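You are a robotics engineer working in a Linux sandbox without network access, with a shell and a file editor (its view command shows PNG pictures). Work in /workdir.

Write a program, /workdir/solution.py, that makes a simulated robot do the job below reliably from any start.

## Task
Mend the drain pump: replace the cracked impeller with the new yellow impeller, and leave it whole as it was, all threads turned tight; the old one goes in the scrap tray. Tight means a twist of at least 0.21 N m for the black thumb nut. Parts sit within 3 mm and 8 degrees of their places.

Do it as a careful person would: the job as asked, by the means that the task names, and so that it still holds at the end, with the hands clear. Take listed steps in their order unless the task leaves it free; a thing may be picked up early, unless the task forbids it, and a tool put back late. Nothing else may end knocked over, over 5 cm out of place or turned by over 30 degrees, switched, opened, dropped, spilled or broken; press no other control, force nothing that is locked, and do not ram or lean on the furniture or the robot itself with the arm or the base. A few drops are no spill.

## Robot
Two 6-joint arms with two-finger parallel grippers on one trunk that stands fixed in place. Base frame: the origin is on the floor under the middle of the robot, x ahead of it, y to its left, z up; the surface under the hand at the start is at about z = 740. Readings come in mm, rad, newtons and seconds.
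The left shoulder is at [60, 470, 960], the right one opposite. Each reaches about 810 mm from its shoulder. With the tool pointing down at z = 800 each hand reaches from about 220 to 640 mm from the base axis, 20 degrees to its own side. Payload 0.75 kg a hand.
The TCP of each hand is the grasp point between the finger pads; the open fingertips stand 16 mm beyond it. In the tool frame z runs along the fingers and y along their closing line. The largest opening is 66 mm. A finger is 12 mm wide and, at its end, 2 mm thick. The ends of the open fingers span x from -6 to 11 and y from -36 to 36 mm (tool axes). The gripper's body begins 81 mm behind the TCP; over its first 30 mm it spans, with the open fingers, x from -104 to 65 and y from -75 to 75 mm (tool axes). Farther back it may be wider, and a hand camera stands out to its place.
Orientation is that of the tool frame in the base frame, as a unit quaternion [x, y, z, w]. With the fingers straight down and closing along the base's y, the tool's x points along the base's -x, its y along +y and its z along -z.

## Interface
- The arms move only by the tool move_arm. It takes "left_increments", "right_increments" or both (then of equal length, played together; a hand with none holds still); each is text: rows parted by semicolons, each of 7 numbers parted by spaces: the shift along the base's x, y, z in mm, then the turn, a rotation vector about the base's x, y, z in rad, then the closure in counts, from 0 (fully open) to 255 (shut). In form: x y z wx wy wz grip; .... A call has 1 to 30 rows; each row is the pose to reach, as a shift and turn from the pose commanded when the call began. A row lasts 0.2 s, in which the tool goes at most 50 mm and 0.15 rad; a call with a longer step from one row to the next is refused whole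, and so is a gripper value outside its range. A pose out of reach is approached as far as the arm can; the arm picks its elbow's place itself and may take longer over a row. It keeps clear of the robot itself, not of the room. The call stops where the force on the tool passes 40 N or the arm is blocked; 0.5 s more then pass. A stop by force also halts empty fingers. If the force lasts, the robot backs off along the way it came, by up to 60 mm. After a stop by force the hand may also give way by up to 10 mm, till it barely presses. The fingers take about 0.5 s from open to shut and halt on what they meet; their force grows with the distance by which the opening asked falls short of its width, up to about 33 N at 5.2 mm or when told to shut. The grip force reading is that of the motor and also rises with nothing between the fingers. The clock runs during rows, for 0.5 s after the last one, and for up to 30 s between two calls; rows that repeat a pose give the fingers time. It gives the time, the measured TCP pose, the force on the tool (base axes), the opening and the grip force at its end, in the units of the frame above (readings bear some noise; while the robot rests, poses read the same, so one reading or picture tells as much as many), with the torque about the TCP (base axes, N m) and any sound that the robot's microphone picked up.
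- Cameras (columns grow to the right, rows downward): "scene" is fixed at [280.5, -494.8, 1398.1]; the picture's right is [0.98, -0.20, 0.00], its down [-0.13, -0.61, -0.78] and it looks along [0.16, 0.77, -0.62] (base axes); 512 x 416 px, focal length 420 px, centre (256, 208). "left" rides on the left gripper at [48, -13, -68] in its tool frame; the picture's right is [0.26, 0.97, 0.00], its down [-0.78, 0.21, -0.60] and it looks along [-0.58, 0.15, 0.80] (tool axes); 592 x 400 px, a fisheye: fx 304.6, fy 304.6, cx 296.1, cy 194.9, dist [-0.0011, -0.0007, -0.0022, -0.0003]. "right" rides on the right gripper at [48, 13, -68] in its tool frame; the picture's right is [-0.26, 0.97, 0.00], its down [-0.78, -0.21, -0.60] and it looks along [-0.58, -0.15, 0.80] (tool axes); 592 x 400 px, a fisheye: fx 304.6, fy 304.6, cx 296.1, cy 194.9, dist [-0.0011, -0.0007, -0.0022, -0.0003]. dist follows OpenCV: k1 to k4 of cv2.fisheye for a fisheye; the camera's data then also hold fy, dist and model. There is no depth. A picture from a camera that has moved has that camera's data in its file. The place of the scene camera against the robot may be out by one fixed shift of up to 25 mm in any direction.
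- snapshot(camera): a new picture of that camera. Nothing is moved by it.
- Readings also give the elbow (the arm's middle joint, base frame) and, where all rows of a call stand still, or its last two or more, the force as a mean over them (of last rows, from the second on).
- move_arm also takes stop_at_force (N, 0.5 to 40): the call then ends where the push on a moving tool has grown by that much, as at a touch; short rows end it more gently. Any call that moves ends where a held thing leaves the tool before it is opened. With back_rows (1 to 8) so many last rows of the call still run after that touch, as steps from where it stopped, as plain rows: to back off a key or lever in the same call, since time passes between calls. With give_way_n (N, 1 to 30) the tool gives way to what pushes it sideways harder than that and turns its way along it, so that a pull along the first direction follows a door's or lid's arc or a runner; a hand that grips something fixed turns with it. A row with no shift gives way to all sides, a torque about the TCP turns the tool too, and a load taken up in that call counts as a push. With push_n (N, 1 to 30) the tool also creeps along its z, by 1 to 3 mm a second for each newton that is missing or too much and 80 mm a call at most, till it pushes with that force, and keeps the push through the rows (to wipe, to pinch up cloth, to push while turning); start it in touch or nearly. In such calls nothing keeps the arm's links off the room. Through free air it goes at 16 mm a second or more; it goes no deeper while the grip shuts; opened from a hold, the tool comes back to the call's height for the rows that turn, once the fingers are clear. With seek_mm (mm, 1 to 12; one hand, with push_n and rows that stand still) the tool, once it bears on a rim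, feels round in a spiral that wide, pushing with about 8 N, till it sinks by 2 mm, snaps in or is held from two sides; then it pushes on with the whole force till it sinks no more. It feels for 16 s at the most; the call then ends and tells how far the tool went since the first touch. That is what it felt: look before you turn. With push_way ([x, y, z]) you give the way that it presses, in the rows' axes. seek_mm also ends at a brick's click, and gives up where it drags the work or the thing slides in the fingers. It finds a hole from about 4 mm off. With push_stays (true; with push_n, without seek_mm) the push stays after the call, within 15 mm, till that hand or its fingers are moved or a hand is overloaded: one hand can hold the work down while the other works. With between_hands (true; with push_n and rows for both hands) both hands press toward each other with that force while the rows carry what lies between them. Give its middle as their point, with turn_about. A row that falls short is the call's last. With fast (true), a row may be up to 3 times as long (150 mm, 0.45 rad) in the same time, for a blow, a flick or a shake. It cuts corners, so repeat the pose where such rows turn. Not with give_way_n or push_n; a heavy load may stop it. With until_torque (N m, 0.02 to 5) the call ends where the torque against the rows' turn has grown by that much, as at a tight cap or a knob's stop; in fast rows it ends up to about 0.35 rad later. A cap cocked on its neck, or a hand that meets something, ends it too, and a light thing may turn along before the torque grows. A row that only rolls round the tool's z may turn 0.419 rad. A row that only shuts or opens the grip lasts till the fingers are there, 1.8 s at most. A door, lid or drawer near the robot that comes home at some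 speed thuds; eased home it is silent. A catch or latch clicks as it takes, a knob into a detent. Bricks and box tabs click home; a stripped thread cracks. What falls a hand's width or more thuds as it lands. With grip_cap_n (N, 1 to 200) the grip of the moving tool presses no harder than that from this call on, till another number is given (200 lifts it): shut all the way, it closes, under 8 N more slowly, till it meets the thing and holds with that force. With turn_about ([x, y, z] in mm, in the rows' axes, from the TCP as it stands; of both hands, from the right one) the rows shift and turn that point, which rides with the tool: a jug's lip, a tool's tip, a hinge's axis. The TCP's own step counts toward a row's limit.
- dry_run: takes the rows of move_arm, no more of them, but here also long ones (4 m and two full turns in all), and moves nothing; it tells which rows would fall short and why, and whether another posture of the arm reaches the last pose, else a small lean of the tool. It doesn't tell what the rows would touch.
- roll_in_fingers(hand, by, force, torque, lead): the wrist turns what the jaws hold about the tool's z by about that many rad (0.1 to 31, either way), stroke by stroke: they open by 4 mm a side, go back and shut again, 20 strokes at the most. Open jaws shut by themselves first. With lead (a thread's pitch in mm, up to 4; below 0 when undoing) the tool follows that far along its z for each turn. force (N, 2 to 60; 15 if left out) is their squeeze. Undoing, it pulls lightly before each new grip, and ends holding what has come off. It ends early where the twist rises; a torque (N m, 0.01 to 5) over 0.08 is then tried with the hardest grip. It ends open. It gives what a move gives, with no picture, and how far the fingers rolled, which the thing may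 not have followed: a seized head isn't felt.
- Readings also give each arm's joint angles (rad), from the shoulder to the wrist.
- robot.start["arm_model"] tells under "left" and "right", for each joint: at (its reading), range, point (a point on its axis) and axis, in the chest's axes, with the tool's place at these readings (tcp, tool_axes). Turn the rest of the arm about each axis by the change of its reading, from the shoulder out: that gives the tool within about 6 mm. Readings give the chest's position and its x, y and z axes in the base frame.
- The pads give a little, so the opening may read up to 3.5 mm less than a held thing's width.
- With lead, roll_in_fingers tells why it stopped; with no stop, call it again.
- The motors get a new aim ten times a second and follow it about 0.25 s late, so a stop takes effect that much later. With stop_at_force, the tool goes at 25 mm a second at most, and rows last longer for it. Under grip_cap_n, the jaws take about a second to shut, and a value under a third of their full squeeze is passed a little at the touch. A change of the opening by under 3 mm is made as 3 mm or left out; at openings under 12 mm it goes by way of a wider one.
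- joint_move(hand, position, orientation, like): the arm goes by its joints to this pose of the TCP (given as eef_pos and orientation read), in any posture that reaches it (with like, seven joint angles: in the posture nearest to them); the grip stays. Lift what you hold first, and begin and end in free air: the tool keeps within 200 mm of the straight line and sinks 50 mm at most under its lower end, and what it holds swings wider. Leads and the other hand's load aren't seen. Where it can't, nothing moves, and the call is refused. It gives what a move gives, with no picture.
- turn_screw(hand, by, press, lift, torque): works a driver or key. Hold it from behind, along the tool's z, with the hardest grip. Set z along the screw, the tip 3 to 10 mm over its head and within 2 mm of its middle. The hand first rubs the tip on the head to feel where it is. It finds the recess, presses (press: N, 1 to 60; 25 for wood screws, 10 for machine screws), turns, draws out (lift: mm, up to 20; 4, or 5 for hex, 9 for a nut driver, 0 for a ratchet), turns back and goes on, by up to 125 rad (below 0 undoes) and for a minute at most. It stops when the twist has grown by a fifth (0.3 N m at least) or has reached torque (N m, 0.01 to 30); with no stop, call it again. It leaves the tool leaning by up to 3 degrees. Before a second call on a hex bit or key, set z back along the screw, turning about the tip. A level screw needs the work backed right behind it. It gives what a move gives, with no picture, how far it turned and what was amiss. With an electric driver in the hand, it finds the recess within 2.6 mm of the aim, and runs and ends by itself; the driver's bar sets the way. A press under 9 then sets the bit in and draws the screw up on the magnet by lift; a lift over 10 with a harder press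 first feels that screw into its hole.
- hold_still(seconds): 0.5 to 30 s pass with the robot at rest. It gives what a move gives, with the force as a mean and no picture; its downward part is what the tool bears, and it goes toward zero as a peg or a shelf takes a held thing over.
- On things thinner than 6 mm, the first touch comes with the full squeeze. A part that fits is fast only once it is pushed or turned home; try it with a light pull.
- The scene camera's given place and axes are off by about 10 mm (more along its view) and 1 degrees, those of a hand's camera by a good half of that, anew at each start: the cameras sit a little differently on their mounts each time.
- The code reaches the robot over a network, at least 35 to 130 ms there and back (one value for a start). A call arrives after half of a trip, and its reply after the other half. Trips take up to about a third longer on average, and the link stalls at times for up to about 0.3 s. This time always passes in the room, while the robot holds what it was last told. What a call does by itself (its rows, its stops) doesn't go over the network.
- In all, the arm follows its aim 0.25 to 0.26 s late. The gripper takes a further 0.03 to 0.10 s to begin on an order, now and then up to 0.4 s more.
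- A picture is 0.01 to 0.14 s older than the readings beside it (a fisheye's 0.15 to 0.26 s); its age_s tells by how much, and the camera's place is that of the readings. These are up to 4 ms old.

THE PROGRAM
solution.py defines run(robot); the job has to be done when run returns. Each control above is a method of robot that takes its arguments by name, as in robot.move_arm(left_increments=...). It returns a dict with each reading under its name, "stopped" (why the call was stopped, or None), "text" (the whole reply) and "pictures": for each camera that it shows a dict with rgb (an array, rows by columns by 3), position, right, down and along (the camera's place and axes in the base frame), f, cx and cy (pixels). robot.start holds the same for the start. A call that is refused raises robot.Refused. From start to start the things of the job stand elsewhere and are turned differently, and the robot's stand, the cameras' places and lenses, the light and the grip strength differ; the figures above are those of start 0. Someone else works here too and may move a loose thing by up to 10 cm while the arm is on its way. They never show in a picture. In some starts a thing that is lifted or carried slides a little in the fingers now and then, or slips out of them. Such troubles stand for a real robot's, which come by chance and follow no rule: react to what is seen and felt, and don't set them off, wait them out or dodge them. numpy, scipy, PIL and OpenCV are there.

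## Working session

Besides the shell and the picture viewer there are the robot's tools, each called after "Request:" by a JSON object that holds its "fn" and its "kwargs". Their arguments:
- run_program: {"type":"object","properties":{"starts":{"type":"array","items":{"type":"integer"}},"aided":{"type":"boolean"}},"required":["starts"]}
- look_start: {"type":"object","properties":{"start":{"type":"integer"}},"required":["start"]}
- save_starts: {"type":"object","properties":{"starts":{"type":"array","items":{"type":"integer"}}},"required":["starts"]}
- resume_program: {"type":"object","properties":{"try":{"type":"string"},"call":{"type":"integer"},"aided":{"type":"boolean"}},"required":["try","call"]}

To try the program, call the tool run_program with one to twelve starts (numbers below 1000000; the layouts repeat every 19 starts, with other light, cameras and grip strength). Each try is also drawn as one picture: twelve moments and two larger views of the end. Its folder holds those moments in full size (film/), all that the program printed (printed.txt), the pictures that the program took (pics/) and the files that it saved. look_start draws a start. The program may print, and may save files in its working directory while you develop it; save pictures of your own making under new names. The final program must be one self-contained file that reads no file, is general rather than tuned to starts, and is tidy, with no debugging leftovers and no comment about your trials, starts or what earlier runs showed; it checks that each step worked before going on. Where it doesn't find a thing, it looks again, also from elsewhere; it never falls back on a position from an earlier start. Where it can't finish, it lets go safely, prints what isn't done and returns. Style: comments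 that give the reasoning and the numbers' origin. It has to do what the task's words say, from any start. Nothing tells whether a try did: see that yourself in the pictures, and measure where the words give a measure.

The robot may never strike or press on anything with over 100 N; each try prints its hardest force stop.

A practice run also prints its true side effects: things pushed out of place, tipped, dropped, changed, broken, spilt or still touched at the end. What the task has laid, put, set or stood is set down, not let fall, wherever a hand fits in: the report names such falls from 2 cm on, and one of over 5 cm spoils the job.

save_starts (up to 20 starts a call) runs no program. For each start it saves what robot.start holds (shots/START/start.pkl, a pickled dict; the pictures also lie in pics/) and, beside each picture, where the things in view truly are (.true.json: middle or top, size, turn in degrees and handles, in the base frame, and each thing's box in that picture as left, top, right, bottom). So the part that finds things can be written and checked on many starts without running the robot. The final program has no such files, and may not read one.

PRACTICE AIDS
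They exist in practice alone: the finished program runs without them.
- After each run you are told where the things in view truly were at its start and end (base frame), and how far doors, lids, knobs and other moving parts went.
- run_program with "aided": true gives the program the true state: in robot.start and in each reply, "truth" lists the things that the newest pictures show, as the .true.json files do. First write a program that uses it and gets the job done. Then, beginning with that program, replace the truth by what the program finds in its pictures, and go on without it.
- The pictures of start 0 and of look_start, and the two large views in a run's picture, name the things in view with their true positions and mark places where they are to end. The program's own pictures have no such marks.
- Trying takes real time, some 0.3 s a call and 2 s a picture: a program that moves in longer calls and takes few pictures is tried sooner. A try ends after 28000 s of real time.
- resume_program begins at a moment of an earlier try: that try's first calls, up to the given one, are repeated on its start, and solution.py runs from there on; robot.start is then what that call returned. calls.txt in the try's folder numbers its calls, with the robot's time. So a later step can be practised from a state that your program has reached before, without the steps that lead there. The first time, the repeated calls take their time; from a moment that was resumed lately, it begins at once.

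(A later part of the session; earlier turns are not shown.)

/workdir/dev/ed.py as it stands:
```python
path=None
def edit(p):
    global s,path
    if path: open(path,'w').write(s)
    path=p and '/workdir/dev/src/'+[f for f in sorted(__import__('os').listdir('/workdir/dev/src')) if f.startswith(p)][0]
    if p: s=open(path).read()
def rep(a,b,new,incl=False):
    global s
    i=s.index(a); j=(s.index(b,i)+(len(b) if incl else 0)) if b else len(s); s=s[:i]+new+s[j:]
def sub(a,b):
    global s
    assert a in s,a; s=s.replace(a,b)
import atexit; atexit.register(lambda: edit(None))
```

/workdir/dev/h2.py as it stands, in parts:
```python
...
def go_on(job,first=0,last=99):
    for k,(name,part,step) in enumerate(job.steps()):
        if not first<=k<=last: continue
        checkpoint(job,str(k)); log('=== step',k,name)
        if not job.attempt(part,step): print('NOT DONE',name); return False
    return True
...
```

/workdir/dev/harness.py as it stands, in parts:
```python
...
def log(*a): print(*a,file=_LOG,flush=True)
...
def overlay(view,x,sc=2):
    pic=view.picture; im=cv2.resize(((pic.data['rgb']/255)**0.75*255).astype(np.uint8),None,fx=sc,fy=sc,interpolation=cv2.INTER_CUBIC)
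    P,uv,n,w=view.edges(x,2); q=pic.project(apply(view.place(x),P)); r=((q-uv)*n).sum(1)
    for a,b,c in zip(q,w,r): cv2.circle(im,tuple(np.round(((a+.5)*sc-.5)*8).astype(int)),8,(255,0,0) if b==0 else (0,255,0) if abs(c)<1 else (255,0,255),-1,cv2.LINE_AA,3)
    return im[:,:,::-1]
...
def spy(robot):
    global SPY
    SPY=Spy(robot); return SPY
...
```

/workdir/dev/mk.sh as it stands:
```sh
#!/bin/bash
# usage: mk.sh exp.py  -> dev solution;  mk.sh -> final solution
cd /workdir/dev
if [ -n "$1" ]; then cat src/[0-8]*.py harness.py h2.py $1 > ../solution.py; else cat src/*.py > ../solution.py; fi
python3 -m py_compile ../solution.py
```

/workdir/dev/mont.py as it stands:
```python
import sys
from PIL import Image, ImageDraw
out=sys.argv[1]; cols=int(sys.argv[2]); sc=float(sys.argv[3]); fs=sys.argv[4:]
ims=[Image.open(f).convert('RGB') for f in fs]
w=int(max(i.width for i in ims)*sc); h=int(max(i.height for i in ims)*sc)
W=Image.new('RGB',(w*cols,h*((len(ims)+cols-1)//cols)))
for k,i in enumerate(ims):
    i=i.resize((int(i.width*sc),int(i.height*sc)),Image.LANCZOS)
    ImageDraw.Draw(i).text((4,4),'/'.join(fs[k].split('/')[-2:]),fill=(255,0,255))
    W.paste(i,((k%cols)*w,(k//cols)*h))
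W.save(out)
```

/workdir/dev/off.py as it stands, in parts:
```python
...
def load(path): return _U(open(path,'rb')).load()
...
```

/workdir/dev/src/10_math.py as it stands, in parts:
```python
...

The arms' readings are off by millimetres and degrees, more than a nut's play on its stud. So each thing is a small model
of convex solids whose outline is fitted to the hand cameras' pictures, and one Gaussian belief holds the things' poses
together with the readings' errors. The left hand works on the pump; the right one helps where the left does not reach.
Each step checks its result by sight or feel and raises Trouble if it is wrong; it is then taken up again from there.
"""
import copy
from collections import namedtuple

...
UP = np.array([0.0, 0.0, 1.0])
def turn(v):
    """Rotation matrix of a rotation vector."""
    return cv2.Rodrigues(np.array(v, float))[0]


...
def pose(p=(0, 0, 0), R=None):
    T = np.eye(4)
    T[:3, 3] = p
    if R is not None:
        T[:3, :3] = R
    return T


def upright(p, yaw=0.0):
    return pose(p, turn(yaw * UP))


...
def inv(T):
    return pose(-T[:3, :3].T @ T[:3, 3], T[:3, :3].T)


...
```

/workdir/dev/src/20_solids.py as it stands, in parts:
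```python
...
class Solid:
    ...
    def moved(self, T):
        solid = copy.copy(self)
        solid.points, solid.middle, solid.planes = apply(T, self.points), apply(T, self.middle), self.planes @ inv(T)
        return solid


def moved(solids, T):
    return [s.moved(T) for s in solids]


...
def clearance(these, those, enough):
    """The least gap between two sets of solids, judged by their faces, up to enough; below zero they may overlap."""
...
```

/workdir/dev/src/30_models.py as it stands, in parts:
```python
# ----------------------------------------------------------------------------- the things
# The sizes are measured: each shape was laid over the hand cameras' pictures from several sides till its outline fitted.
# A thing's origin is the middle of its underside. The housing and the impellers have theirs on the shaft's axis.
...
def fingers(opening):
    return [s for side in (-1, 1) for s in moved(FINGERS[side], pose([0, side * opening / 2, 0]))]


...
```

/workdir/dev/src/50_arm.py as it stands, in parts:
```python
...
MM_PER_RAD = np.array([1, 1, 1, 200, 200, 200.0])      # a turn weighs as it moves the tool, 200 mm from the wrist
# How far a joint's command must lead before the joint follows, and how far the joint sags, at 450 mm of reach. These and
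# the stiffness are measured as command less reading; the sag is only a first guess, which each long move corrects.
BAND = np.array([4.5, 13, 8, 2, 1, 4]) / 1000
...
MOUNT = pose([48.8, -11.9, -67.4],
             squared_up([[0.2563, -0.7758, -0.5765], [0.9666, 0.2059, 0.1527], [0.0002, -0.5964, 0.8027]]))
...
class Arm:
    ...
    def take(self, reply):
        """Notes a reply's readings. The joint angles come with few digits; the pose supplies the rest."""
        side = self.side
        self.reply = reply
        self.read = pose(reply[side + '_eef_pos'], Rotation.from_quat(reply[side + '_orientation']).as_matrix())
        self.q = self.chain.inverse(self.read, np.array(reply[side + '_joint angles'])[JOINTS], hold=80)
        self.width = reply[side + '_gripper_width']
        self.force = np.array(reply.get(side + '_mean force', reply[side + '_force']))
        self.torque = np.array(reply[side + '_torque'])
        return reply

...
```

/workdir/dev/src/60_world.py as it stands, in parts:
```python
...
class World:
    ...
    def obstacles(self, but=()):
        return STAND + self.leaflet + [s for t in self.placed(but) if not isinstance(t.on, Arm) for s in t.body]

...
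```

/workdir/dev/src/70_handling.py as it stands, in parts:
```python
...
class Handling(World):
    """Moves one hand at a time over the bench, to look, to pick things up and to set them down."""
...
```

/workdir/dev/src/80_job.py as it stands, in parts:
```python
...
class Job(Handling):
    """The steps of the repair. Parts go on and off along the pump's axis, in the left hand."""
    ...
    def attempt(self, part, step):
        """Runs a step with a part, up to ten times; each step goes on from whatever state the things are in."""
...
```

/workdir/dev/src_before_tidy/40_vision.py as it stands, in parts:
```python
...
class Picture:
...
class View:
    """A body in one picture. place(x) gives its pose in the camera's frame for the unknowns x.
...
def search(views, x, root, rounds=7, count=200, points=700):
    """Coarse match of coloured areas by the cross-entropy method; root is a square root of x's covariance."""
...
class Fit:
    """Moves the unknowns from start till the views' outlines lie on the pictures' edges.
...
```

```bash
cd /workdir/dev && cat > p5.py <<'EOF'
exec(open('ed.py').read())
edit('10')
rep("The arms' readings are off",'"""\nimport copy','''The arms' readings are off by millimetres and degrees, more than a nut's play on its stud. So each thing is a small
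model of convex solids whose outline is fitted to the hand cameras' pictures, and one Gaussian belief holds the things'
poses together with the readings' errors. The left hand works on the pump; the right one helps where the left does not
reach. Each step checks its result by sight or feel; if that is wrong, it raises Trouble and is taken up again.
''')
edit('30')
sub("# The sizes are measured: each shape was laid over the hand cameras' pictures from several sides till its outline fitted.",
    "# The sizes are measured in the hand cameras' pictures, by fitting each shape's outline to views from several sides.")
edit('50')
sub("""# How far a joint's command must lead before the joint follows, and how far the joint sags, at 450 mm of reach. These and
# the stiffness""","""# How far a joint's command must lead before the joint follows, and how far it sags, at 450 mm of reach. These and
# the stiffness""")
sub("Notes a reply's readings. The joint angles come with few digits; the pose supplies the rest.","Notes a reply's readings, with the joint angles made to agree with the pose.")
EOF
python3 p5.py; cat > e25.py <<'EOF'
def run(robot):
    robot=spy(robot); job=Job(robot); seed=int(os.getcwd().split('start')[-1]); rng=np.random.default_rng(seed); done=set()
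    def shove(t):
        if t.name in done or not t.known or t.on is not None: return
        done.add(t.name)
        for _ in range(200):
            d=turn(rng.uniform(0,6.3)*UP)[:,0]*rng.choice([15,30,60,100]); B=pose(d)@t.base@upright((0,0,0),rng.uniform(-.4,.4))
            if clearance(moved(t.solids,B),job.obstacles(but=[t]),20)>=20 and 230<B[0,3]<680:
                t.base=B; log('! shove',t.name,d); return
    lo=Handling.locate; gr=Handling.grip; hv=Handling.hover
    def locate(self,arm,t):
        if seed%3==0: shove(t)
        lo(self,arm,t)
        if seed%3==1 or (seed%3==2 and t is job.tray): shove(t)
    def grip(self,arm,t,g):
        if seed%3==2: shove(t)
        gr(self,arm,t,g)
    Handling.locate=locate; Handling.grip=grip
    ok=go_on(job)
    if not ok: job.attempt(None,job.release)
    job.attempt(None,job.withdraw); print('done' if ok else 'FAILED',SPY.n,len(done))
EOF
./mk.sh e25.py
```

```text
(no output)
```

Request:
{"fn": "run_program", "kwargs": {"starts": [51,52,54,55,57,58]}}

```text
start 51: the program ran to its end; ended at 827 s after 575 calls; force stops 0; side effects: none; picture: runs/052_start51/film.png
truly, at the start (base frame, mm): yellow impeller middle [391.0, 279.0, 754.0], turned -39.0 degrees; pump housing middle [556.0, 250.0, 846.0], turned -90.0 degrees; black thumb nut middle [528.0, 304.0, 856.0], turned -90.0 degrees; black thumb nut middle [528.0, 196.0, 856.0], turned -90.0 degrees; drain scrap top [416.0, 13.0, 744.0], turned -159.0 degrees; scrap tray middle [416.0, 13.0, 755.0], turned -159.0 degrees
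truly, at the end (base frame, mm): pump housing middle [556.0, 250.0, 846.0], turned -90.0 degrees; black thumb nut middle [528.0, 304.0, 856.0], turned -176.0 degrees; black thumb nut middle [528.0, 196.0, 856.0], turned 172.0 degrees; cracked impeller middle [418.0, 16.0, 758.0], turned -171.0 degrees; drain scrap top [416.0, 13.0, 744.0], turned -159.0 degrees
done 575 5

start 52: the program ran to its end; ended at 851 s after 605 calls; force stops 0; side effects: none; picture: runs/052_start52/film.png
truly, at the start (base frame, mm): yellow impeller middle [379.0, 22.0, 754.0], turned 25.0 degrees; pump housing middle [506.0, 150.0, 846.0], turned -90.0 degrees; black thumb nut middle [478.0, 204.0, 856.0], turned -90.0 degrees; black thumb nut middle [478.0, 96.0, 856.0], turned -90.0 degrees; drain scrap top [548.0, -97.0, 744.0], turned -37.0 degrees; scrap tray middle [548.0, -97.0, 755.0], turned -37.0 degrees
truly, at the end (base frame, mm): pump housing middle [506.0, 150.0, 846.0], turned -90.0 degrees; black thumb nut middle [478.0, 204.0, 856.0], turned -176.0 degrees; black thumb nut middle [478.0, 96.0, 856.0], turned 165.0 degrees; cracked impeller middle [545.0, -99.0, 758.0], turned -156.0 degrees; drain scrap top [548.0, -96.0, 744.0], turned -37.0 degrees; scrap tray middle [548.0, -96.0, 755.0], turned -37.0 degrees
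done 605 6

start 54: the program ran to its end; ended at 831 s after 581 calls; force stops 0; side effects: none; picture: runs/052_start54/film.png
truly, at the start (base frame, mm): yellow impeller middle [391.0, 81.0, 754.0], turned 105.0 degrees; pump housing middle [506.0, 200.0, 846.0], turned -90.0 degrees; black thumb nut middle [478.0, 254.0, 856.0], turned -90.0 degrees; black thumb nut middle [478.0, 146.0, 856.0], turned -90.0 degrees; drain scrap top [505.0, -127.0, 744.0], turned -56.0 degrees; scrap tray middle [505.0, -127.0, 755.0], turned -56.0 degrees
truly, at the end (base frame, mm): pump housing middle [506.0, 200.0, 846.0], turned -90.0 degrees; black thumb nut middle [478.0, 146.0, 856.0], turned 176.0 degrees; cracked impeller middle [507.0, -126.0, 758.0], turned -139.0 degrees; drain scrap top [505.0, -127.0, 744.0], turned -56.0 degrees; scrap tray middle [505.0, -127.0, 755.0], turned -56.0 degrees
done 581 6

start 55: the program ran to its end; ended at 917 s after 645 calls; force stops 0; side effects: none; picture: runs/052_start55/film.png
truly, at the start (base frame, mm): yellow impeller middle [545.0, 416.0, 754.0], turned -45.0 degrees; pump housing middle [556.0, 250.0, 846.0], turned -90.0 degrees; black thumb nut middle [528.0, 304.0, 856.0], turned -90.0 degrees; black thumb nut middle [528.0, 196.0, 856.0], turned -90.0 degrees; drain scrap top [416.0, -51.0, 744.0], turned -79.0 degrees; scrap tray middle [416.0, -51.0, 755.0], turned -79.0 degrees
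truly, at the end (base frame, mm): pump housing middle [557.0, 250.0, 846.0], turned -90.0 degrees; black thumb nut middle [528.0, 304.0, 856.0], turned 171.0 degrees; black thumb nut middle [528.0, 196.0, 856.0], turned 176.0 degrees; cracked impeller middle [417.0, -50.0, 758.0], turned -115.0 degrees; drain scrap top [416.0, -51.0, 744.0], turned -79.0 degrees; scrap tray middle [416.0, -51.0, 755.0], turned -79.0 degrees
done 645 6

start 57: the program ran to its end; ended at 794 s after 572 calls; force stops 0; side effects: none; picture: runs/052_start57/film.png
truly, at the start (base frame, mm): yellow impeller middle [388.0, 189.0, 754.0], turned 108.0 degrees; pump housing middle [556.0, 250.0, 846.0], turned -90.0 degrees; black thumb nut middle [528.0, 304.0, 856.0], turned -90.0 degrees; black thumb nut middle [528.0, 196.0, 856.0], turned -90.0 degrees; drain scrap top [448.0, -67.0, 744.0], turned -57.0 degrees; scrap tray middle [448.0, -67.0, 755.0], turned -57.0 degrees
truly, at the end (base frame, mm): pump housing middle [556.0, 250.0, 846.0], turned -90.0 degrees; black thumb nut middle [528.0, 304.0, 856.0], turned 175.0 degrees; black thumb nut middle [528.0, 196.0, 856.0], turned 163.0 degrees; cracked impeller middle [448.0, -65.0, 758.0], turned -150.0 degrees; drain scrap top [448.0, -67.0, 744.0], turned -57.0 degrees; scrap tray middle [448.0, -67.0, 755.0], turned -57.0 degrees
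done 572 6

start 58: the program ran to its end; ended at 927 s after 633 calls; force stops 0; side effects: none; picture: runs/052_start58/film.png
truly, at the start (base frame, mm): yellow impeller middle [352.0, 189.0, 754.0], turned -167.0 degrees; pump housing middle [556.0, 200.0, 846.0], turned -90.0 degrees; black thumb nut middle [528.0, 254.0, 856.0], turned -90.0 degrees; black thumb nut middle [528.0, 146.0, 856.0], turned -90.0 degrees; drain scrap top [470.0, -30.0, 744.0], turned -167.0 degrees; scrap tray middle [470.0, -30.0, 755.0], turned -167.0 degrees
truly, at the end (base frame, mm): pump housing middle [556.0, 200.0, 846.0], turned -90.0 degrees; black thumb nut middle [528.0, 254.0, 856.0], turned 170.0 degrees; black thumb nut middle [528.0, 146.0, 856.0], turned 172.0 degrees; cracked impeller middle [472.0, -32.0, 758.0], turned -171.0 degrees; drain scrap top [470.0, -30.0, 744.0], turned -167.0 degrees; scrap tray middle [470.0, -30.0, 755.0], turned -167.0 degrees
done 633 6
```

```bash
cd /workdir/dev && ./mk.sh && wc -l ../solution.py && tail -12 ../solution.py && for s in 51 52 54 55 57 58; do echo "-- $s"; grep -h '^! ' ../runs/052_start$s/log.txt | cut -c1-110; done; cat src/80_job.py | sed -n 1,22p; sed -n 205,262p src/80_job.py
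```

```text
1943 ../solution.py


def run(robot):
    job = Job(robot)
    steps = job.steps()
    while steps and job.attempt(*steps[0][1:]):
        steps.pop(0)
    if steps:
        job.attempt(None, job.release)
    if not job.attempt(None, job.withdraw):
        steps.append(('take the hands clear',))
    print('Not done: ' + '; '.join(step[0] for step in steps) if steps else 'The pump is mended.')
-- 51
! shove scrap tray [ 94.08 -33.9    0.  ]
! shove yellow impeller [ 5.03 29.58  0.  ]
! shove pump housing [ 6.12 29.37  0.  ]
! shove first nut [-88.49  46.57   0.  ]
! shove second nut [ 25.5  -15.81   0.  ]
-- 52
! shove cracked impeller [-22.2  -20.18   0.  ]
! shove scrap tray [ 1.05 29.98  0.  ]
! shove yellow impeller [12.05 -8.94  0.  ]
! shove pump housing [26.38 14.29  0.  ]
! shove first nut [27.56 11.85  0.  ]
! shove second nut [  3.23 -29.83   0.  ]
-- 54
! shove cracked impeller [ 5.06 29.57  0.  ]
! shove scrap tray [-52.76 -28.57   0.  ]
! shove yellow impeller [-28.89   8.1    0.  ]
! shove pump housing [ 54.1  -25.94   0.  ]
! shove first nut [-29.65   4.54   0.  ]
! shove second nut [27.62 53.27  0.  ]
-- 55
! shove cracked impeller [ 30.37 -51.74   0.  ]
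! shove scrap tray [12.09 99.27  0.  ]
! shove yellow impeller [54.61 24.85  0.  ]
! shove pump housing [-15.96  25.4    0.  ]
! shove first nut [-32.44  50.48   0.  ]
! shove second nut [59.67 -6.26  0.  ]
-- 57
! shove cracked impeller [-39.14 -92.02   0.  ]
! shove scrap tray [-16.27  25.2    0.  ]
! shove yellow impeller [16.57 25.01  0.  ]
! shove pump housing [-7.76 28.98  0.  ]
! shove first nut [11.38 27.76  0.  ]
! shove second nut [29.23 -6.77  0.  ]
-- 58
! shove cracked impeller [-22.03  55.81   0.  ]
! shove scrap tray [18.98 23.23  0.  ]
! shove yellow impeller [-29.54  -5.25   0.  ]
! shove pump housing [-58.49 -13.36   0.  ]
! shove first nut [-26.56  13.94   0.  ]
! shove second nut [-55.59 -22.59   0.  ]
# ----------------------------------------------------------------------------- the job

STROKE = 2.85                           # the last joint turns from minus this to plus this; its range is 3.05
LEAD = 2 * STROKE / (2 * np.pi)         # mm that a nut travels in a stroke: the thread's pitch is 1 mm
THREAD = 6.0                            # mm of thread over a nut's seat; above that the stud is plain
FRICTION = 0.14                         # N m, roughly, that the last joint reads when it turns with no load
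SNUG = 0.12                             # N m: clear of the readings' noise
TIGHT = 0.21                            # N m, as the job asks
TWIST = 1.8 * TIGHT                     # what is aimed at, since the joint's friction is known only roughly
PUSH, PULL = 32.0, 36.0                 # N as read: 25 for a push fit and the joints' friction, short of the stop at 40
HOME = 2.2                              # mm over its seat up to which a part counts as home; the job allows 3


class Job(Handling):
    """The steps of the repair. Parts go on and off along the pump's axis, in the left hand."""

    def __init__(self, robot):
        super().__init__(robot)
        self.seats = {part: part.local for part in (self.housing, self.old, *self.nuts)}
        self.seats[self.new] = self.seats[self.old]
        self.free_run = [FRICTION]                              # twists as read while a nut runs free

    def fit(self, part, force):
        """Pushes the impeller or the housing home and looks whether it is."""
        if not part.seated or self.height(part) > HOME:
            self.put_on(part, 0, force)
            self.let_go(part)
            if self.gauge(part) > HOME:
                raise Trouble('the %s is not quite home' % part.name)
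        self.seat_at(part, 0)

    def twist_nut(self, nut, wanted):
        """Turns the gripped nut in small steps up to a twist, which on the seat grows by about 0.8 N m a rad."""
        arm, twists = self.left, []
        for _ in range(8):
            step = 0.05
            while arm.aim[5] > 0.2 - STROKE:
                self.turn_nut(nut, arm.aim[5] - step)
                if arm.torque[2] < FRICTION + SNUG / 2:
                    self.free_run.append(arm.torque[2])
                twists.append(arm.torque[2] - np.median(self.free_run))
                # The pads may slip short of the wanted twist; a nut that has often withstood more than TIGHT will do.
                if twists[-1] > wanted or sum(twist > 1.15 * TIGHT for twist in twists) >= 8:
                    arm.roll(arm.q[5])
                    return
                step = 0.18 if twists[-1] < SNUG / 2 else 0.05
            self.regrip_nut(nut, STROKE)
        raise Trouble('the %s does not get tight' % nut.name)

    def screw_on(self, nut):
        """Runs a nut down till it is snug. If tight now, it would slacken as the other one draws the housing down."""
        if nut.seated:
            self.grip_seated(nut, STROKE)
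        else:
            self.put_on(nut, THREAD, 12, STROKE)
        while self.height(nut) > LEAD + 0.3:
            self.turn_nut(nut, -STROKE)
            self.regrip_nut(nut, STROKE)
        self.twist_nut(nut, SNUG)
        self.let_go(nut)
        if self.gauge(nut) > HOME and self.gauge(nut) > HOME:
            self.remove(nut)
            raise Trouble('the %s went stiff before it was down' % nut.name)
        self.seat_at(nut, 0)

    def tighten(self, nut):
        """Twists a nut up to TWIST; one that is as tight already does not turn, so this is also the check."""
        if not nut.seated:
            self.screw_on(nut)
        self.grip_seated(nut, 1.0)
        self.twist_nut(nut, TWIST)
        self.let_go(nut)

    def release(self):
        """After trouble: a part that is still on its shaft or studs is left there; the hand is drawn up."""
        arm = self.active
        if arm is None:
            return
        arm.relax()
        part = arm.held
```

View /workdir/runs/052_start54/film.png

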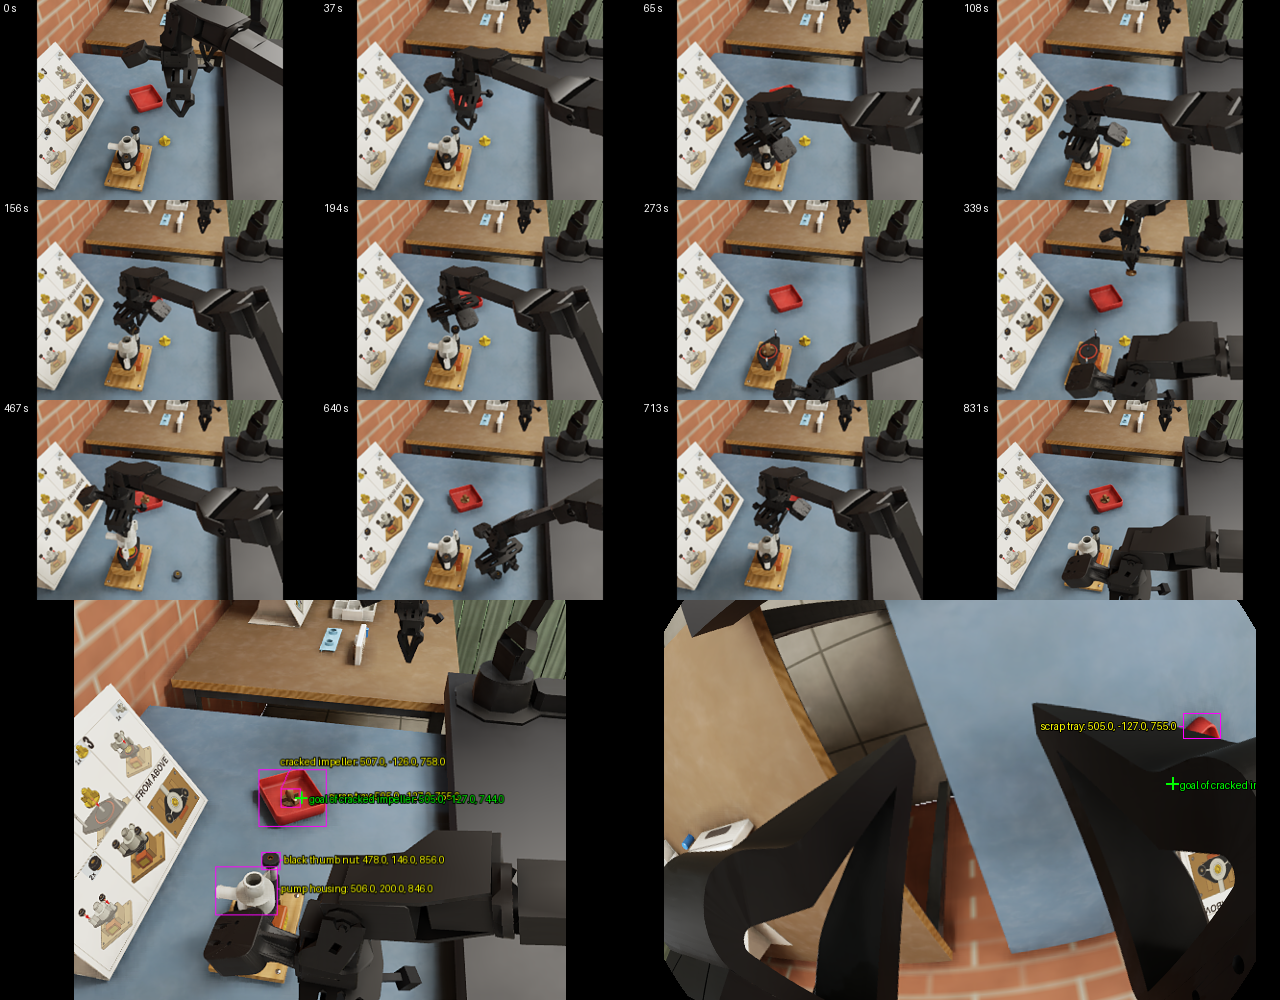

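Request:
{"fn": "run_program", "kwargs": {"starts": [200,201,202,203,204,205,206,207,208,209]}}

```text
start 200: the program ran to its end; ended at 851 s after 613 calls; force stops 0; side effects: none; picture: runs/053_start200/film.png
truly, at the start (base frame, mm): yellow impeller middle [656.0, 159.0, 754.0], turned -164.0 degrees; pump housing middle [556.0, 200.0, 846.0], turned -90.0 degrees; black thumb nut middle [528.0, 254.0, 856.0], turned -90.0 degrees; black thumb nut middle [528.0, 146.0, 856.0], turned -90.0 degrees; drain scrap top [540.0, -131.0, 744.0], turned -105.0 degrees; scrap tray middle [540.0, -131.0, 755.0], turned -105.0 degrees
truly, at the end (base frame, mm): pump housing middle [556.0, 200.0, 846.0], turned -90.0 degrees; black thumb nut middle [528.0, 254.0, 856.0], turned 175.0 degrees; black thumb nut middle [528.0, 146.0, 856.0], turned -171.0 degrees; cracked impeller middle [545.0, -131.0, 758.0], turned -101.0 degrees; drain scrap top [540.0, -131.0, 744.0], turned -105.0 degrees; scrap tray middle [540.0, -131.0, 755.0], turned -105.0 degrees
The pump is mended.

start 201: the program ran to its end; ended at 857 s after 613 calls; force stops 0; side effects: none; picture: runs/053_start201/film.png
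truly, at the start (base frame, mm): yellow impeller middle [406.0, 234.0, 754.0], turned -129.0 degrees; pump housing middle [556.0, 250.0, 846.0], turned -90.0 degrees; black thumb nut middle [528.0, 304.0, 856.0], turned -90.0 degrees; black thumb nut middle [528.0, 196.0, 856.0], turned -90.0 degrees; drain scrap top [445.0, 22.0, 744.0], turned -29.0 degrees; scrap tray middle [445.0, 22.0, 755.0], turned -29.0 degrees
truly, at the end (base frame, mm): pump housing middle [557.0, 250.0, 846.0], turned -90.0 degrees; black thumb nut middle [528.0, 304.0, 856.0], turned -177.0 degrees; black thumb nut middle [528.0, 196.0, 856.0], turned 174.0 degrees; cracked impeller middle [447.0, 22.0, 758.0], turned -118.0 degrees; drain scrap top [445.0, 22.0, 744.0], turned -29.0 degrees
Trouble: the first nut slipped out of the fingers
Trouble: the second nut slipped out of the fingers
Trouble: the pump housing has slid in the fingers
The pump is mended.

start 202: the program ran to its end; ended at 873 s after 620 calls; force stops 0; side effects: none; picture: runs/053_start202/film.png
truly, at the start (base frame, mm): yellow impeller middle [595.0, 147.0, 754.0], turned -94.0 degrees; pump housing middle [506.0, 150.0, 846.0], turned -90.0 degrees; black thumb nut middle [478.0, 204.0, 856.0], turned -90.0 degrees; black thumb nut middle [478.0, 96.0, 856.0], turned -90.0 degrees; drain scrap top [405.0, -119.0, 744.0], turned 36.0 degrees; scrap tray middle [405.0, -119.0, 755.0], turned 36.0 degrees
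truly, at the end (base frame, mm): pump housing middle [506.0, 150.0, 846.0], turned -90.0 degrees; black thumb nut middle [478.0, 204.0, 856.0], turned 155.0 degrees; black thumb nut middle [478.0, 96.0, 856.0], turned 150.0 degrees; cracked impeller middle [405.0, -119.0, 758.0], turned -120.0 degrees; drain scrap top [405.0, -119.0, 744.0], turned 36.0 degrees; scrap tray middle [405.0, -119.0, 755.0], turned 36.0 degrees
The pump is mended.

start 203: the program ran to its end; ended at 770 s after 551 calls; force stops 0; side effects: none; picture: runs/053_start203/film.png
truly, at the start (base frame, mm): yellow impeller middle [391.0, 279.0, 754.0], turned -39.0 degrees; pump housing middle [556.0, 250.0, 846.0], turned -90.0 degrees; black thumb nut middle [528.0, 304.0, 856.0], turned -90.0 degrees; black thumb nut middle [528.0, 196.0, 856.0], turned -90.0 degrees; drain scrap top [416.0, 13.0, 744.0], turned -159.0 degrees; scrap tray middle [416.0, 13.0, 755.0], turned -159.0 degrees
truly, at the end (base frame, mm): pump housing middle [556.0, 250.0, 846.0], turned -90.0 degrees; black thumb nut middle [528.0, 304.0, 856.0], turned 176.0 degrees; black thumb nut middle [528.0, 196.0, 856.0], turned -169.0 degrees; cracked impeller middle [416.0, 12.0, 758.0], turned -149.0 degrees; drain scrap top [417.0, 12.0, 744.0], turned -159.0 degrees
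The pump is mended.

start 204: the program ran to its end; ended at 938 s after 694 calls; force stops 0; side effects: none; picture: runs/053_start204/film.png
truly, at the start (base frame, mm): yellow impeller middle [379.0, 22.0, 754.0], turned 25.0 degrees; pump housing middle [506.0, 150.0, 846.0], turned -90.0 degrees; black thumb nut middle [478.0, 204.0, 856.0], turned -90.0 degrees; black thumb nut middle [478.0, 96.0, 856.0], turned -90.0 degrees; drain scrap top [548.0, -97.0, 744.0], turned -37.0 degrees; scrap tray middle [548.0, -97.0, 755.0], turned -37.0 degrees
truly, at the end (base frame, mm): pump housing middle [507.0, 150.0, 846.0], turned -90.0 degrees; black thumb nut middle [478.0, 204.0, 856.0], turned 107.0 degrees; black thumb nut middle [478.0, 96.0, 856.0], turned -16.0 degrees; cracked impeller middle [552.0, -97.0, 758.0], turned -157.0 degrees; drain scrap top [548.0, -96.0, 744.0], turned -37.0 degrees; scrap tray middle [548.0, -96.0, 755.0], turned -37.0 degrees
Trouble: the second nut has slid in the fingers
The pump is mended.

start 205: the program ran to its end; ended at 872 s after 631 calls; force stops 0; side effects: none; picture: runs/053_start205/film.png
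truly, at the start (base frame, mm): yellow impeller middle [513.0, 7.0, 754.0], turned 0.0 degrees; pump housing middle [506.0, 150.0, 846.0], turned -90.0 degrees; black thumb nut middle [478.0, 204.0, 856.0], turned -90.0 degrees; black thumb nut middle [478.0, 96.0, 856.0], turned -90.0 degrees; drain scrap top [510.0, -177.0, 744.0], turned -93.0 degrees; scrap tray middle [510.0, -177.0, 755.0], turned -93.0 degrees; pump leaflet middle [753.0, 178.0, 873.0], turned -92.0 degrees
truly, at the end (base frame, mm): pump housing middle [507.0, 150.0, 846.0], turned -90.0 degrees; black thumb nut middle [478.0, 204.0, 856.0], turned 173.0 degrees; black thumb nut middle [478.0, 96.0, 856.0], turned 175.0 degrees; cracked impeller middle [511.0, -177.0, 758.0], turned -153.0 degrees; drain scrap top [510.0, -177.0, 744.0], turned -93.0 degrees; scrap tray middle [510.0, -177.0, 755.0], turned -93.0 degrees
The pump is mended.

start 206: the program ran to its end; ended at 815 s after 578 calls; force stops 0; side effects: none; picture: runs/053_start206/film.png
truly, at the start (base frame, mm): yellow impeller middle [391.0, 81.0, 754.0], turned 105.0 degrees; pump housing middle [506.0, 200.0, 846.0], turned -90.0 degrees; black thumb nut middle [478.0, 254.0, 856.0], turned -90.0 degrees; black thumb nut middle [478.0, 146.0, 856.0], turned -90.0 degrees; drain scrap top [505.0, -127.0, 744.0], turned -56.0 degrees; scrap tray middle [505.0, -127.0, 755.0], turned -56.0 degrees
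truly, at the end (base frame, mm): pump housing middle [507.0, 200.0, 846.0], turned -90.0 degrees; black thumb nut middle [478.0, 254.0, 856.0], turned 170.0 degrees; black thumb nut middle [478.0, 146.0, 856.0], turned 166.0 degrees; cracked impeller middle [508.0, -126.0, 758.0], turned -158.0 degrees; drain scrap top [505.0, -127.0, 744.0], turned -56.0 degrees; scrap tray middle [505.0, -127.0, 755.0], turned -56.0 degrees
The pump is mended.

start 207: the program ran to its end; ended at 830 s after 590 calls; force stops 0; side effects: none; picture: runs/053_start207/film.png
truly, at the start (base frame, mm): yellow impeller middle [545.0, 416.0, 754.0], turned -45.0 degrees; pump housing middle [556.0, 250.0, 846.0], turned -90.0 degrees; black thumb nut middle [528.0, 304.0, 856.0], turned -90.0 degrees; black thumb nut middle [528.0, 196.0, 856.0], turned -90.0 degrees; drain scrap top [416.0, -51.0, 744.0], turned -79.0 degrees; scrap tray middle [416.0, -51.0, 755.0], turned -79.0 degrees
truly, at the end (base frame, mm): pump housing middle [556.0, 250.0, 846.0], turned -90.0 degrees; black thumb nut middle [528.0, 304.0, 856.0], turned 174.0 degrees; black thumb nut middle [528.0, 196.0, 856.0], turned 177.0 degrees; cracked impeller middle [420.0, -52.0, 758.0], turned -148.0 degrees; drain scrap top [416.0, -51.0, 744.0], turned -79.0 degrees; scrap tray middle [416.0, -51.0, 755.0], turned -79.0 degrees
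The pump is mended.

start 208: the program ran to its end; ended at 951 s after 676 calls; force stops 0; side effects: none; picture: runs/053_start208/film.png
truly, at the start (base frame, mm): yellow impeller middle [396.0, 127.0, 754.0], turned 163.0 degrees; pump housing middle [556.0, 150.0, 846.0], turned -90.0 degrees; black thumb nut middle [528.0, 204.0, 856.0], turned -90.0 degrees; black thumb nut middle [528.0, 96.0, 856.0], turned -90.0 degrees; drain scrap top [526.0, -148.0, 744.0], turned -130.0 degrees; scrap tray middle [526.0, -148.0, 755.0], turned -130.0 degrees
truly, at the end (base frame, mm): pump housing middle [556.0, 150.0, 846.0], turned -90.0 degrees; black thumb nut middle [528.0, 204.0, 856.0], turned 178.0 degrees; black thumb nut middle [528.0, 96.0, 856.0], turned 124.0 degrees; cracked impeller middle [525.0, -148.0, 758.0], turned -146.0 degrees; drain scrap top [526.0, -148.0, 744.0], turned -130.0 degrees; scrap tray middle [526.0, -148.0, 755.0], turned -130.0 degrees
The pump is mended.

start 209: the program ran to its end; ended at 284 s after 320 calls; force stops 0; side effects: none; picture: runs/053_start209/film.png
truly, at the start (base frame, mm): yellow impeller middle [388.0, 189.0, 754.0], turned 108.0 degrees; pump housing middle [556.0, 250.0, 846.0], turned -90.0 degrees; black thumb nut middle [528.0, 304.0, 856.0], turned -90.0 degrees; black thumb nut middle [528.0, 196.0, 856.0], turned -90.0 degrees; drain scrap top [448.0, -67.0, 744.0], turned -57.0 degrees; scrap tray middle [448.0, -67.0, 755.0], turned -57.0 degrees; pump leaflet middle [726.0, 97.0, 873.0], turned -88.0 degrees
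truly, at the end (base frame, mm): yellow impeller middle [388.0, 189.0, 754.0], turned 108.0 degrees; pump housing middle [556.0, 250.0, 846.0], turned -90.0 degrees; black thumb nut middle [528.0, 304.0, 856.0], turned -90.0 degrees; black thumb nut middle [528.0, 196.0, 856.0], turned -90.0 degrees; drain scrap top [448.0, -67.0, 744.0], turned -57.0 degrees; scrap tray middle [448.0, -67.0, 755.0], turned -57.0 degrees
Trouble: the right camera does not see its fingers
Trouble: the right camera does not see its fingers
Trouble: the right camera does not see its fingers
Trouble: the right camera does not see its fingers
Trouble: the right camera does not see its fingers
Trouble: the right camera does not see its fingers
Trouble: the right camera does not see its fingers
Trouble: the right camera does not see its fingers
Trouble: the right camera does not see its fingers
Trouble: the right camera does not see its fingers
Not done: get ready; find the things; take off the first nut; take off the second nut; lift off the housing; scrap the cracked impeller; fit the yellow impeller; put the housing back; screw on the first nut; screw on the second nut; tighten the first nut; tighten the second nut; check that the first nut has stayed tight; check that the second nut has stayed tight
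```

```bash
cd /workdir/dev && ls ../runs/053_start209/pics | head -12; cat pic.py; cat off.py | head -30; python3 - <<'EOF'
import cv2,glob,numpy as np
fs=sorted(glob.glob('/workdir/runs/053_start209/pics/*right*.png')); print(len(fs),fs[:8])
ims=[cv2.imread(f) for f in fs[:14]]
cv2.imwrite('/tmp/a.png',np.vstack([np.hstack([ims[1],ims[3]]),np.hstack([ims[6],ims[9]])]))
EOF
```

```text
000_left.json
000_left.png
000_right.json
000_right.png
000_scene.json
000_scene.png
007_right.json
007_right.png
010_right.json
010_right.png
014_right.json
014_right.png
# pic.py out cols scale run:call ...  -> montage of the pictures taken at these calls
import sys,re,glob,subprocess
fs=[]
for a in sys.argv[4:]:
    run,calls=a.split(':'); d='/workdir/runs/'+run
    snaps=[int(l.split()[0].strip('#:.')) for l in open(d+'/calls.txt') if 'snapshot' in l]
    pics=sorted((p for p in glob.glob(d+'/pics/*.png') if not p.split('/')[-1].startswith('000')),key=lambda p:int(p.split('/')[-1].split('_')[0]))
    for c in calls.split(','):
        hit=[]
        fs+=hit or [pics[snaps.index(int(c))]]
subprocess.run(['python3','/workdir/dev/mont.py',*sys.argv[1:4],*fs])
# offline helpers
import pickle,glob,sys,os,time
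os.makedirs('/tmp/off',exist_ok=True); os.chdir('/tmp/off')
for f in sorted(glob.glob('/workdir/dev/src/[0-8]*.py'))+['/workdir/dev/harness.py']: exec(open(f).read(),globals())
class FR:
    start={}; Refused=RuntimeError
SPY=Spy(FR())
def load(path): return _U(open(path,'rb')).load()
def load_old(path):
    global Hold
    keep=Hold; Hold=namedtuple('Hold','a b c')
    try: D=load(path)
    finally: Hold=keep
    job=D[0]; job.beside=np.zeros((0,2)); job.bad_spots=[]
    for t in job.things:
        k=t.name.split()[-1]; solids={'nut':NUT,'housing':HOUSING,'tray':TRAY,'pump':PUMP}.get(k) or impeller('yellow' if 'yellow' in t.name else 'brown')
        n=Thing(t.name,solids,t.belief,t.paint,t.period,{'nut':NUT_HOLDS,'housing':HOUSING_HOLDS,'impeller':IMPELLER_HOLDS}.get(k,[None]))
        for a in ('solids','holds','hold','fallen','points','middle','size'): setattr(t,a,getattr(n,a))
        if t.last_place is not None: t.last_place=np.r_[t.last_place,BENCH_Z+50]
    return D
91 ['/workdir/runs/053_start209/pics/000_right.png', '/workdir/runs/053_start209/pics/007_right.png', '/workdir/runs/053_start209/pics/010_right.png', '/workdir/runs/053_start209/pics/014_right.png', '/workdir/runs/053_start209/pics/018_right.png', '/workdir/runs/053_start209/pics/022_right.png', '/workdir/runs/053_start209/pics/025_right.png', '/workdir/runs/053_start209/pics/030_right.png']
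```

View /tmp/a.png

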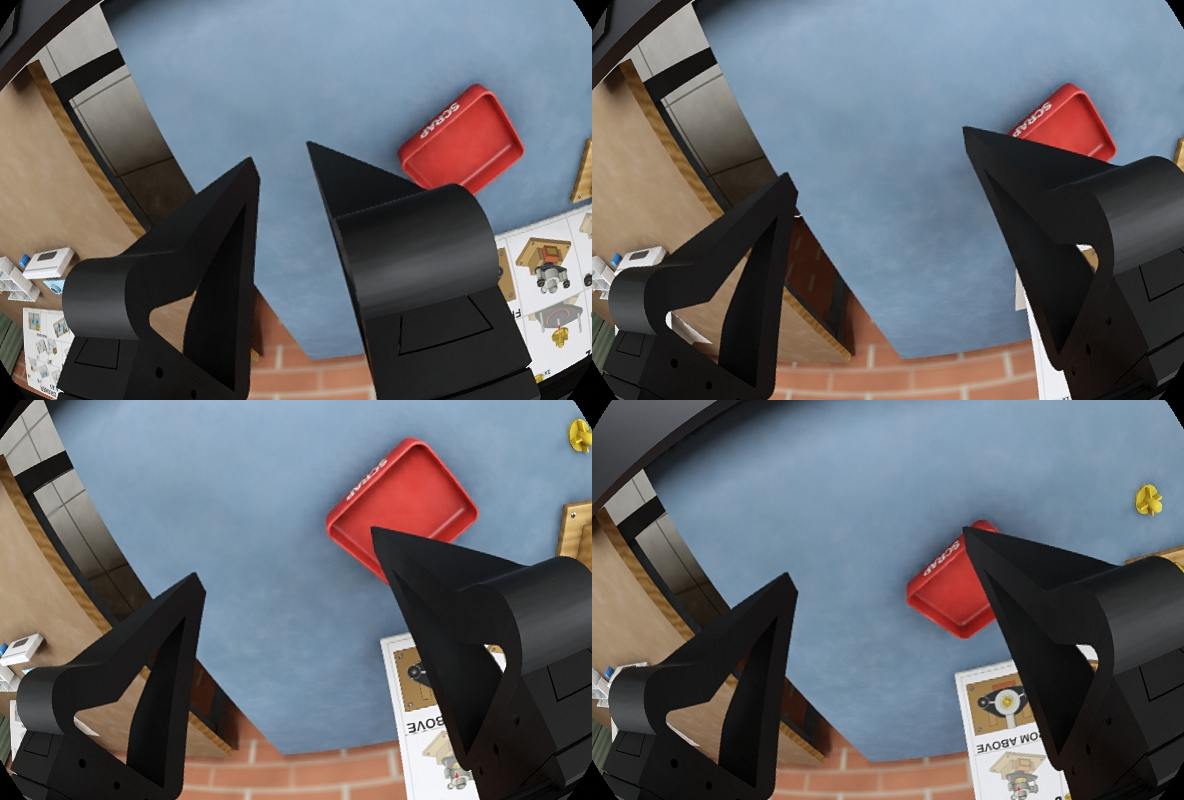

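```bash
cd /workdir/dev && cat ../runs/053_start209/pics/007_right.json | head -c 600; echo; cat > t30.py <<'EOF'
exec(open('/workdir/dev/off.py').read())
import json
from PIL import Image
def pic(f):
    d=json.load(open(f[:-4]+'.json')); d['rgb']=np.array(Image.open(f).convert('RGB')); return Picture(d)
def calib(fs,side,show=None):
    mount=MOUNT if side=='left' else np.diag([1,-1,1,1.0])@MOUNT@np.diag([-1,1,1,1.0])
    place=lambda x: inv(pose(x[:3])@mount@pose(R=turn(x[3:])))
    views=[View(pic(f),fingers(w),place) for f,w in zip(fs,(20,42,66))]
    mean,root=np.zeros(6),np.diag([5,5,5,.01,.01,.01]); x0,c=search(views[-1:],mean,root)
    fit=Fit(views,x0,mean,root,(20,12,8,5,3,2,2))
    if show: cv2.imwrite(show,np.hstack([overlay(v,fit.x,1) for v in views]))
    return fit,x0,views
if __name__=='__main__':
    os.environ['NOFIT']='1'
    fs=sorted(glob.glob('/workdir/runs/053_start209/pics/*right*.png'))[1:]
    for k in range(3):
        fit,x0,_=calib(fs[3*k:3*k+3],'right','/tmp/c%d.png'%k); print('%.2f'%fit.share,fit.count,fit.x[:3],np.degrees(fit.x[3:]),'from',x0[:3])
    cv2.imwrite('/tmp/a.png',np.vstack([cv2.imread('/tmp/c%d.png'%k) for k in (0,2)]))
EOF
python3 t30.py; for d in ../runs/05[12]_start* ../runs/04[45]_start*; do grep -h -B1 'calibrate' $d/log.txt | grep -o 'share [0-9.]*\|-> True.*\|-> False.*' | tr '\n' ' '; echo; done
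```

```text
{"position": [253.1, -208.9, 1024.2], "right": [0.2531, 0.9674, -0.0035], "down": [0.7787, -0.2016, 0.5942], "along": [0.5741, -0.1531, -0.8043], "f": 304.6, "cx": 296.1, "cy": 194.9, "fy": 304.6, "dist": [-0.0011, -0.0007, -0.0022, -0.0003], "model": "fisheye", "age_s": 0.201}
0.74 386 [  5.9    6.79 -11.91] [0.35 0.03 0.73] from [  7.95   5.89 -12.25]
0.73 382 [  5.85   6.84 -11.73] [ 0.33 -0.01  0.71] from [  9.27   5.21 -14.14]
0.73 381 [  5.87   6.99 -11.75] [ 0.3  -0.08  0.75] from [  7.22   5.72 -13.7 ]
share 0.77 -> True [  1.    0.2 -11.7] share 0.96 -> True [ 0.8  1.1 -2.2] 
share 0.88 -> True [-2.6 -2.1 -6.3] share 0.97 -> True [  4.  -10.8  -0.2] 
share 0.68 -> False [0. 0. 0.] share 0.83 -> True [ 3.6  1.2 -6.9] share 0.96 -> True [ 1.7 -4.9 -4.4] 
share 0.85 -> True [-3.5 -1.1  3.8] share 0.98 -> True [ 0.4 -5.7 -7.1] 
share 0.86 -> True [-3.5 -0.8  5.4] share 0.99 -> True [  0.7   3.7 -10.6] 
share 0.86 -> True [-5.4 -2.6  8.1] share 0.99 -> True [-7.9  5.9  4.1] 
share 0.81 -> True [-2.2  5.5  8. ] share 0.96 -> True [-4.5 -1.2  7.6] 
share 0.89 -> True [-1.5 -3.2 -1.6] share 0.99 -> True [-11.2  -2.   -0.2] 
share 0.83 -> True [-7.  -4.6  1.1] share 0.96 -> True [-1.6 -5.3 -1.3] 
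share 0.73 -> False [0. 0. 0.] share 0.72 -> False [0. 0. 0.] share 0.77 -> True [-4.8  4.4 -5.9] share 0.99 -> True [-2.   4.9 -0.1] 
share 0.78 -> True [-11.9  -6.7   9.6] share 0.99 -> True [ 0.1  2.2 -8.7] 
share 0.85 -> True [-1.6 -3.1 -4.3] share 0.98 -> True [ 3.7 -5.1 -4. ] 
share 0.72 -> False [0. 0. 0.] share 0.79 -> True [10.2  1.2 -9.8] share 0.98 -> True [ 3.5 -1.3 -6.9] 
share 0.71 -> False [0. 0. 0.] share 0.81 -> True [-4.3  3.4 -1.6] share 0.95 -> True [1.1 0.7 3.4] 
share 0.71 -> False [0. 0. 0.] share 0.79 -> True [10.2  1.1 -9.8] share 0.98 -> True [ 3.5 -1.3 -6.9] 
share 0.71 -> False [0. 0. 0.] share 0.81 -> True [-4.3  3.4 -1.6] share 0.95 -> True [1.1 0.7 3.4] 
share 0.66 -> False [0. 0. 0.] share 0.83 -> True [-5.7  2.9  2.5] share 0.96 -> True [ 3.2  0.5 -4.9] 
```

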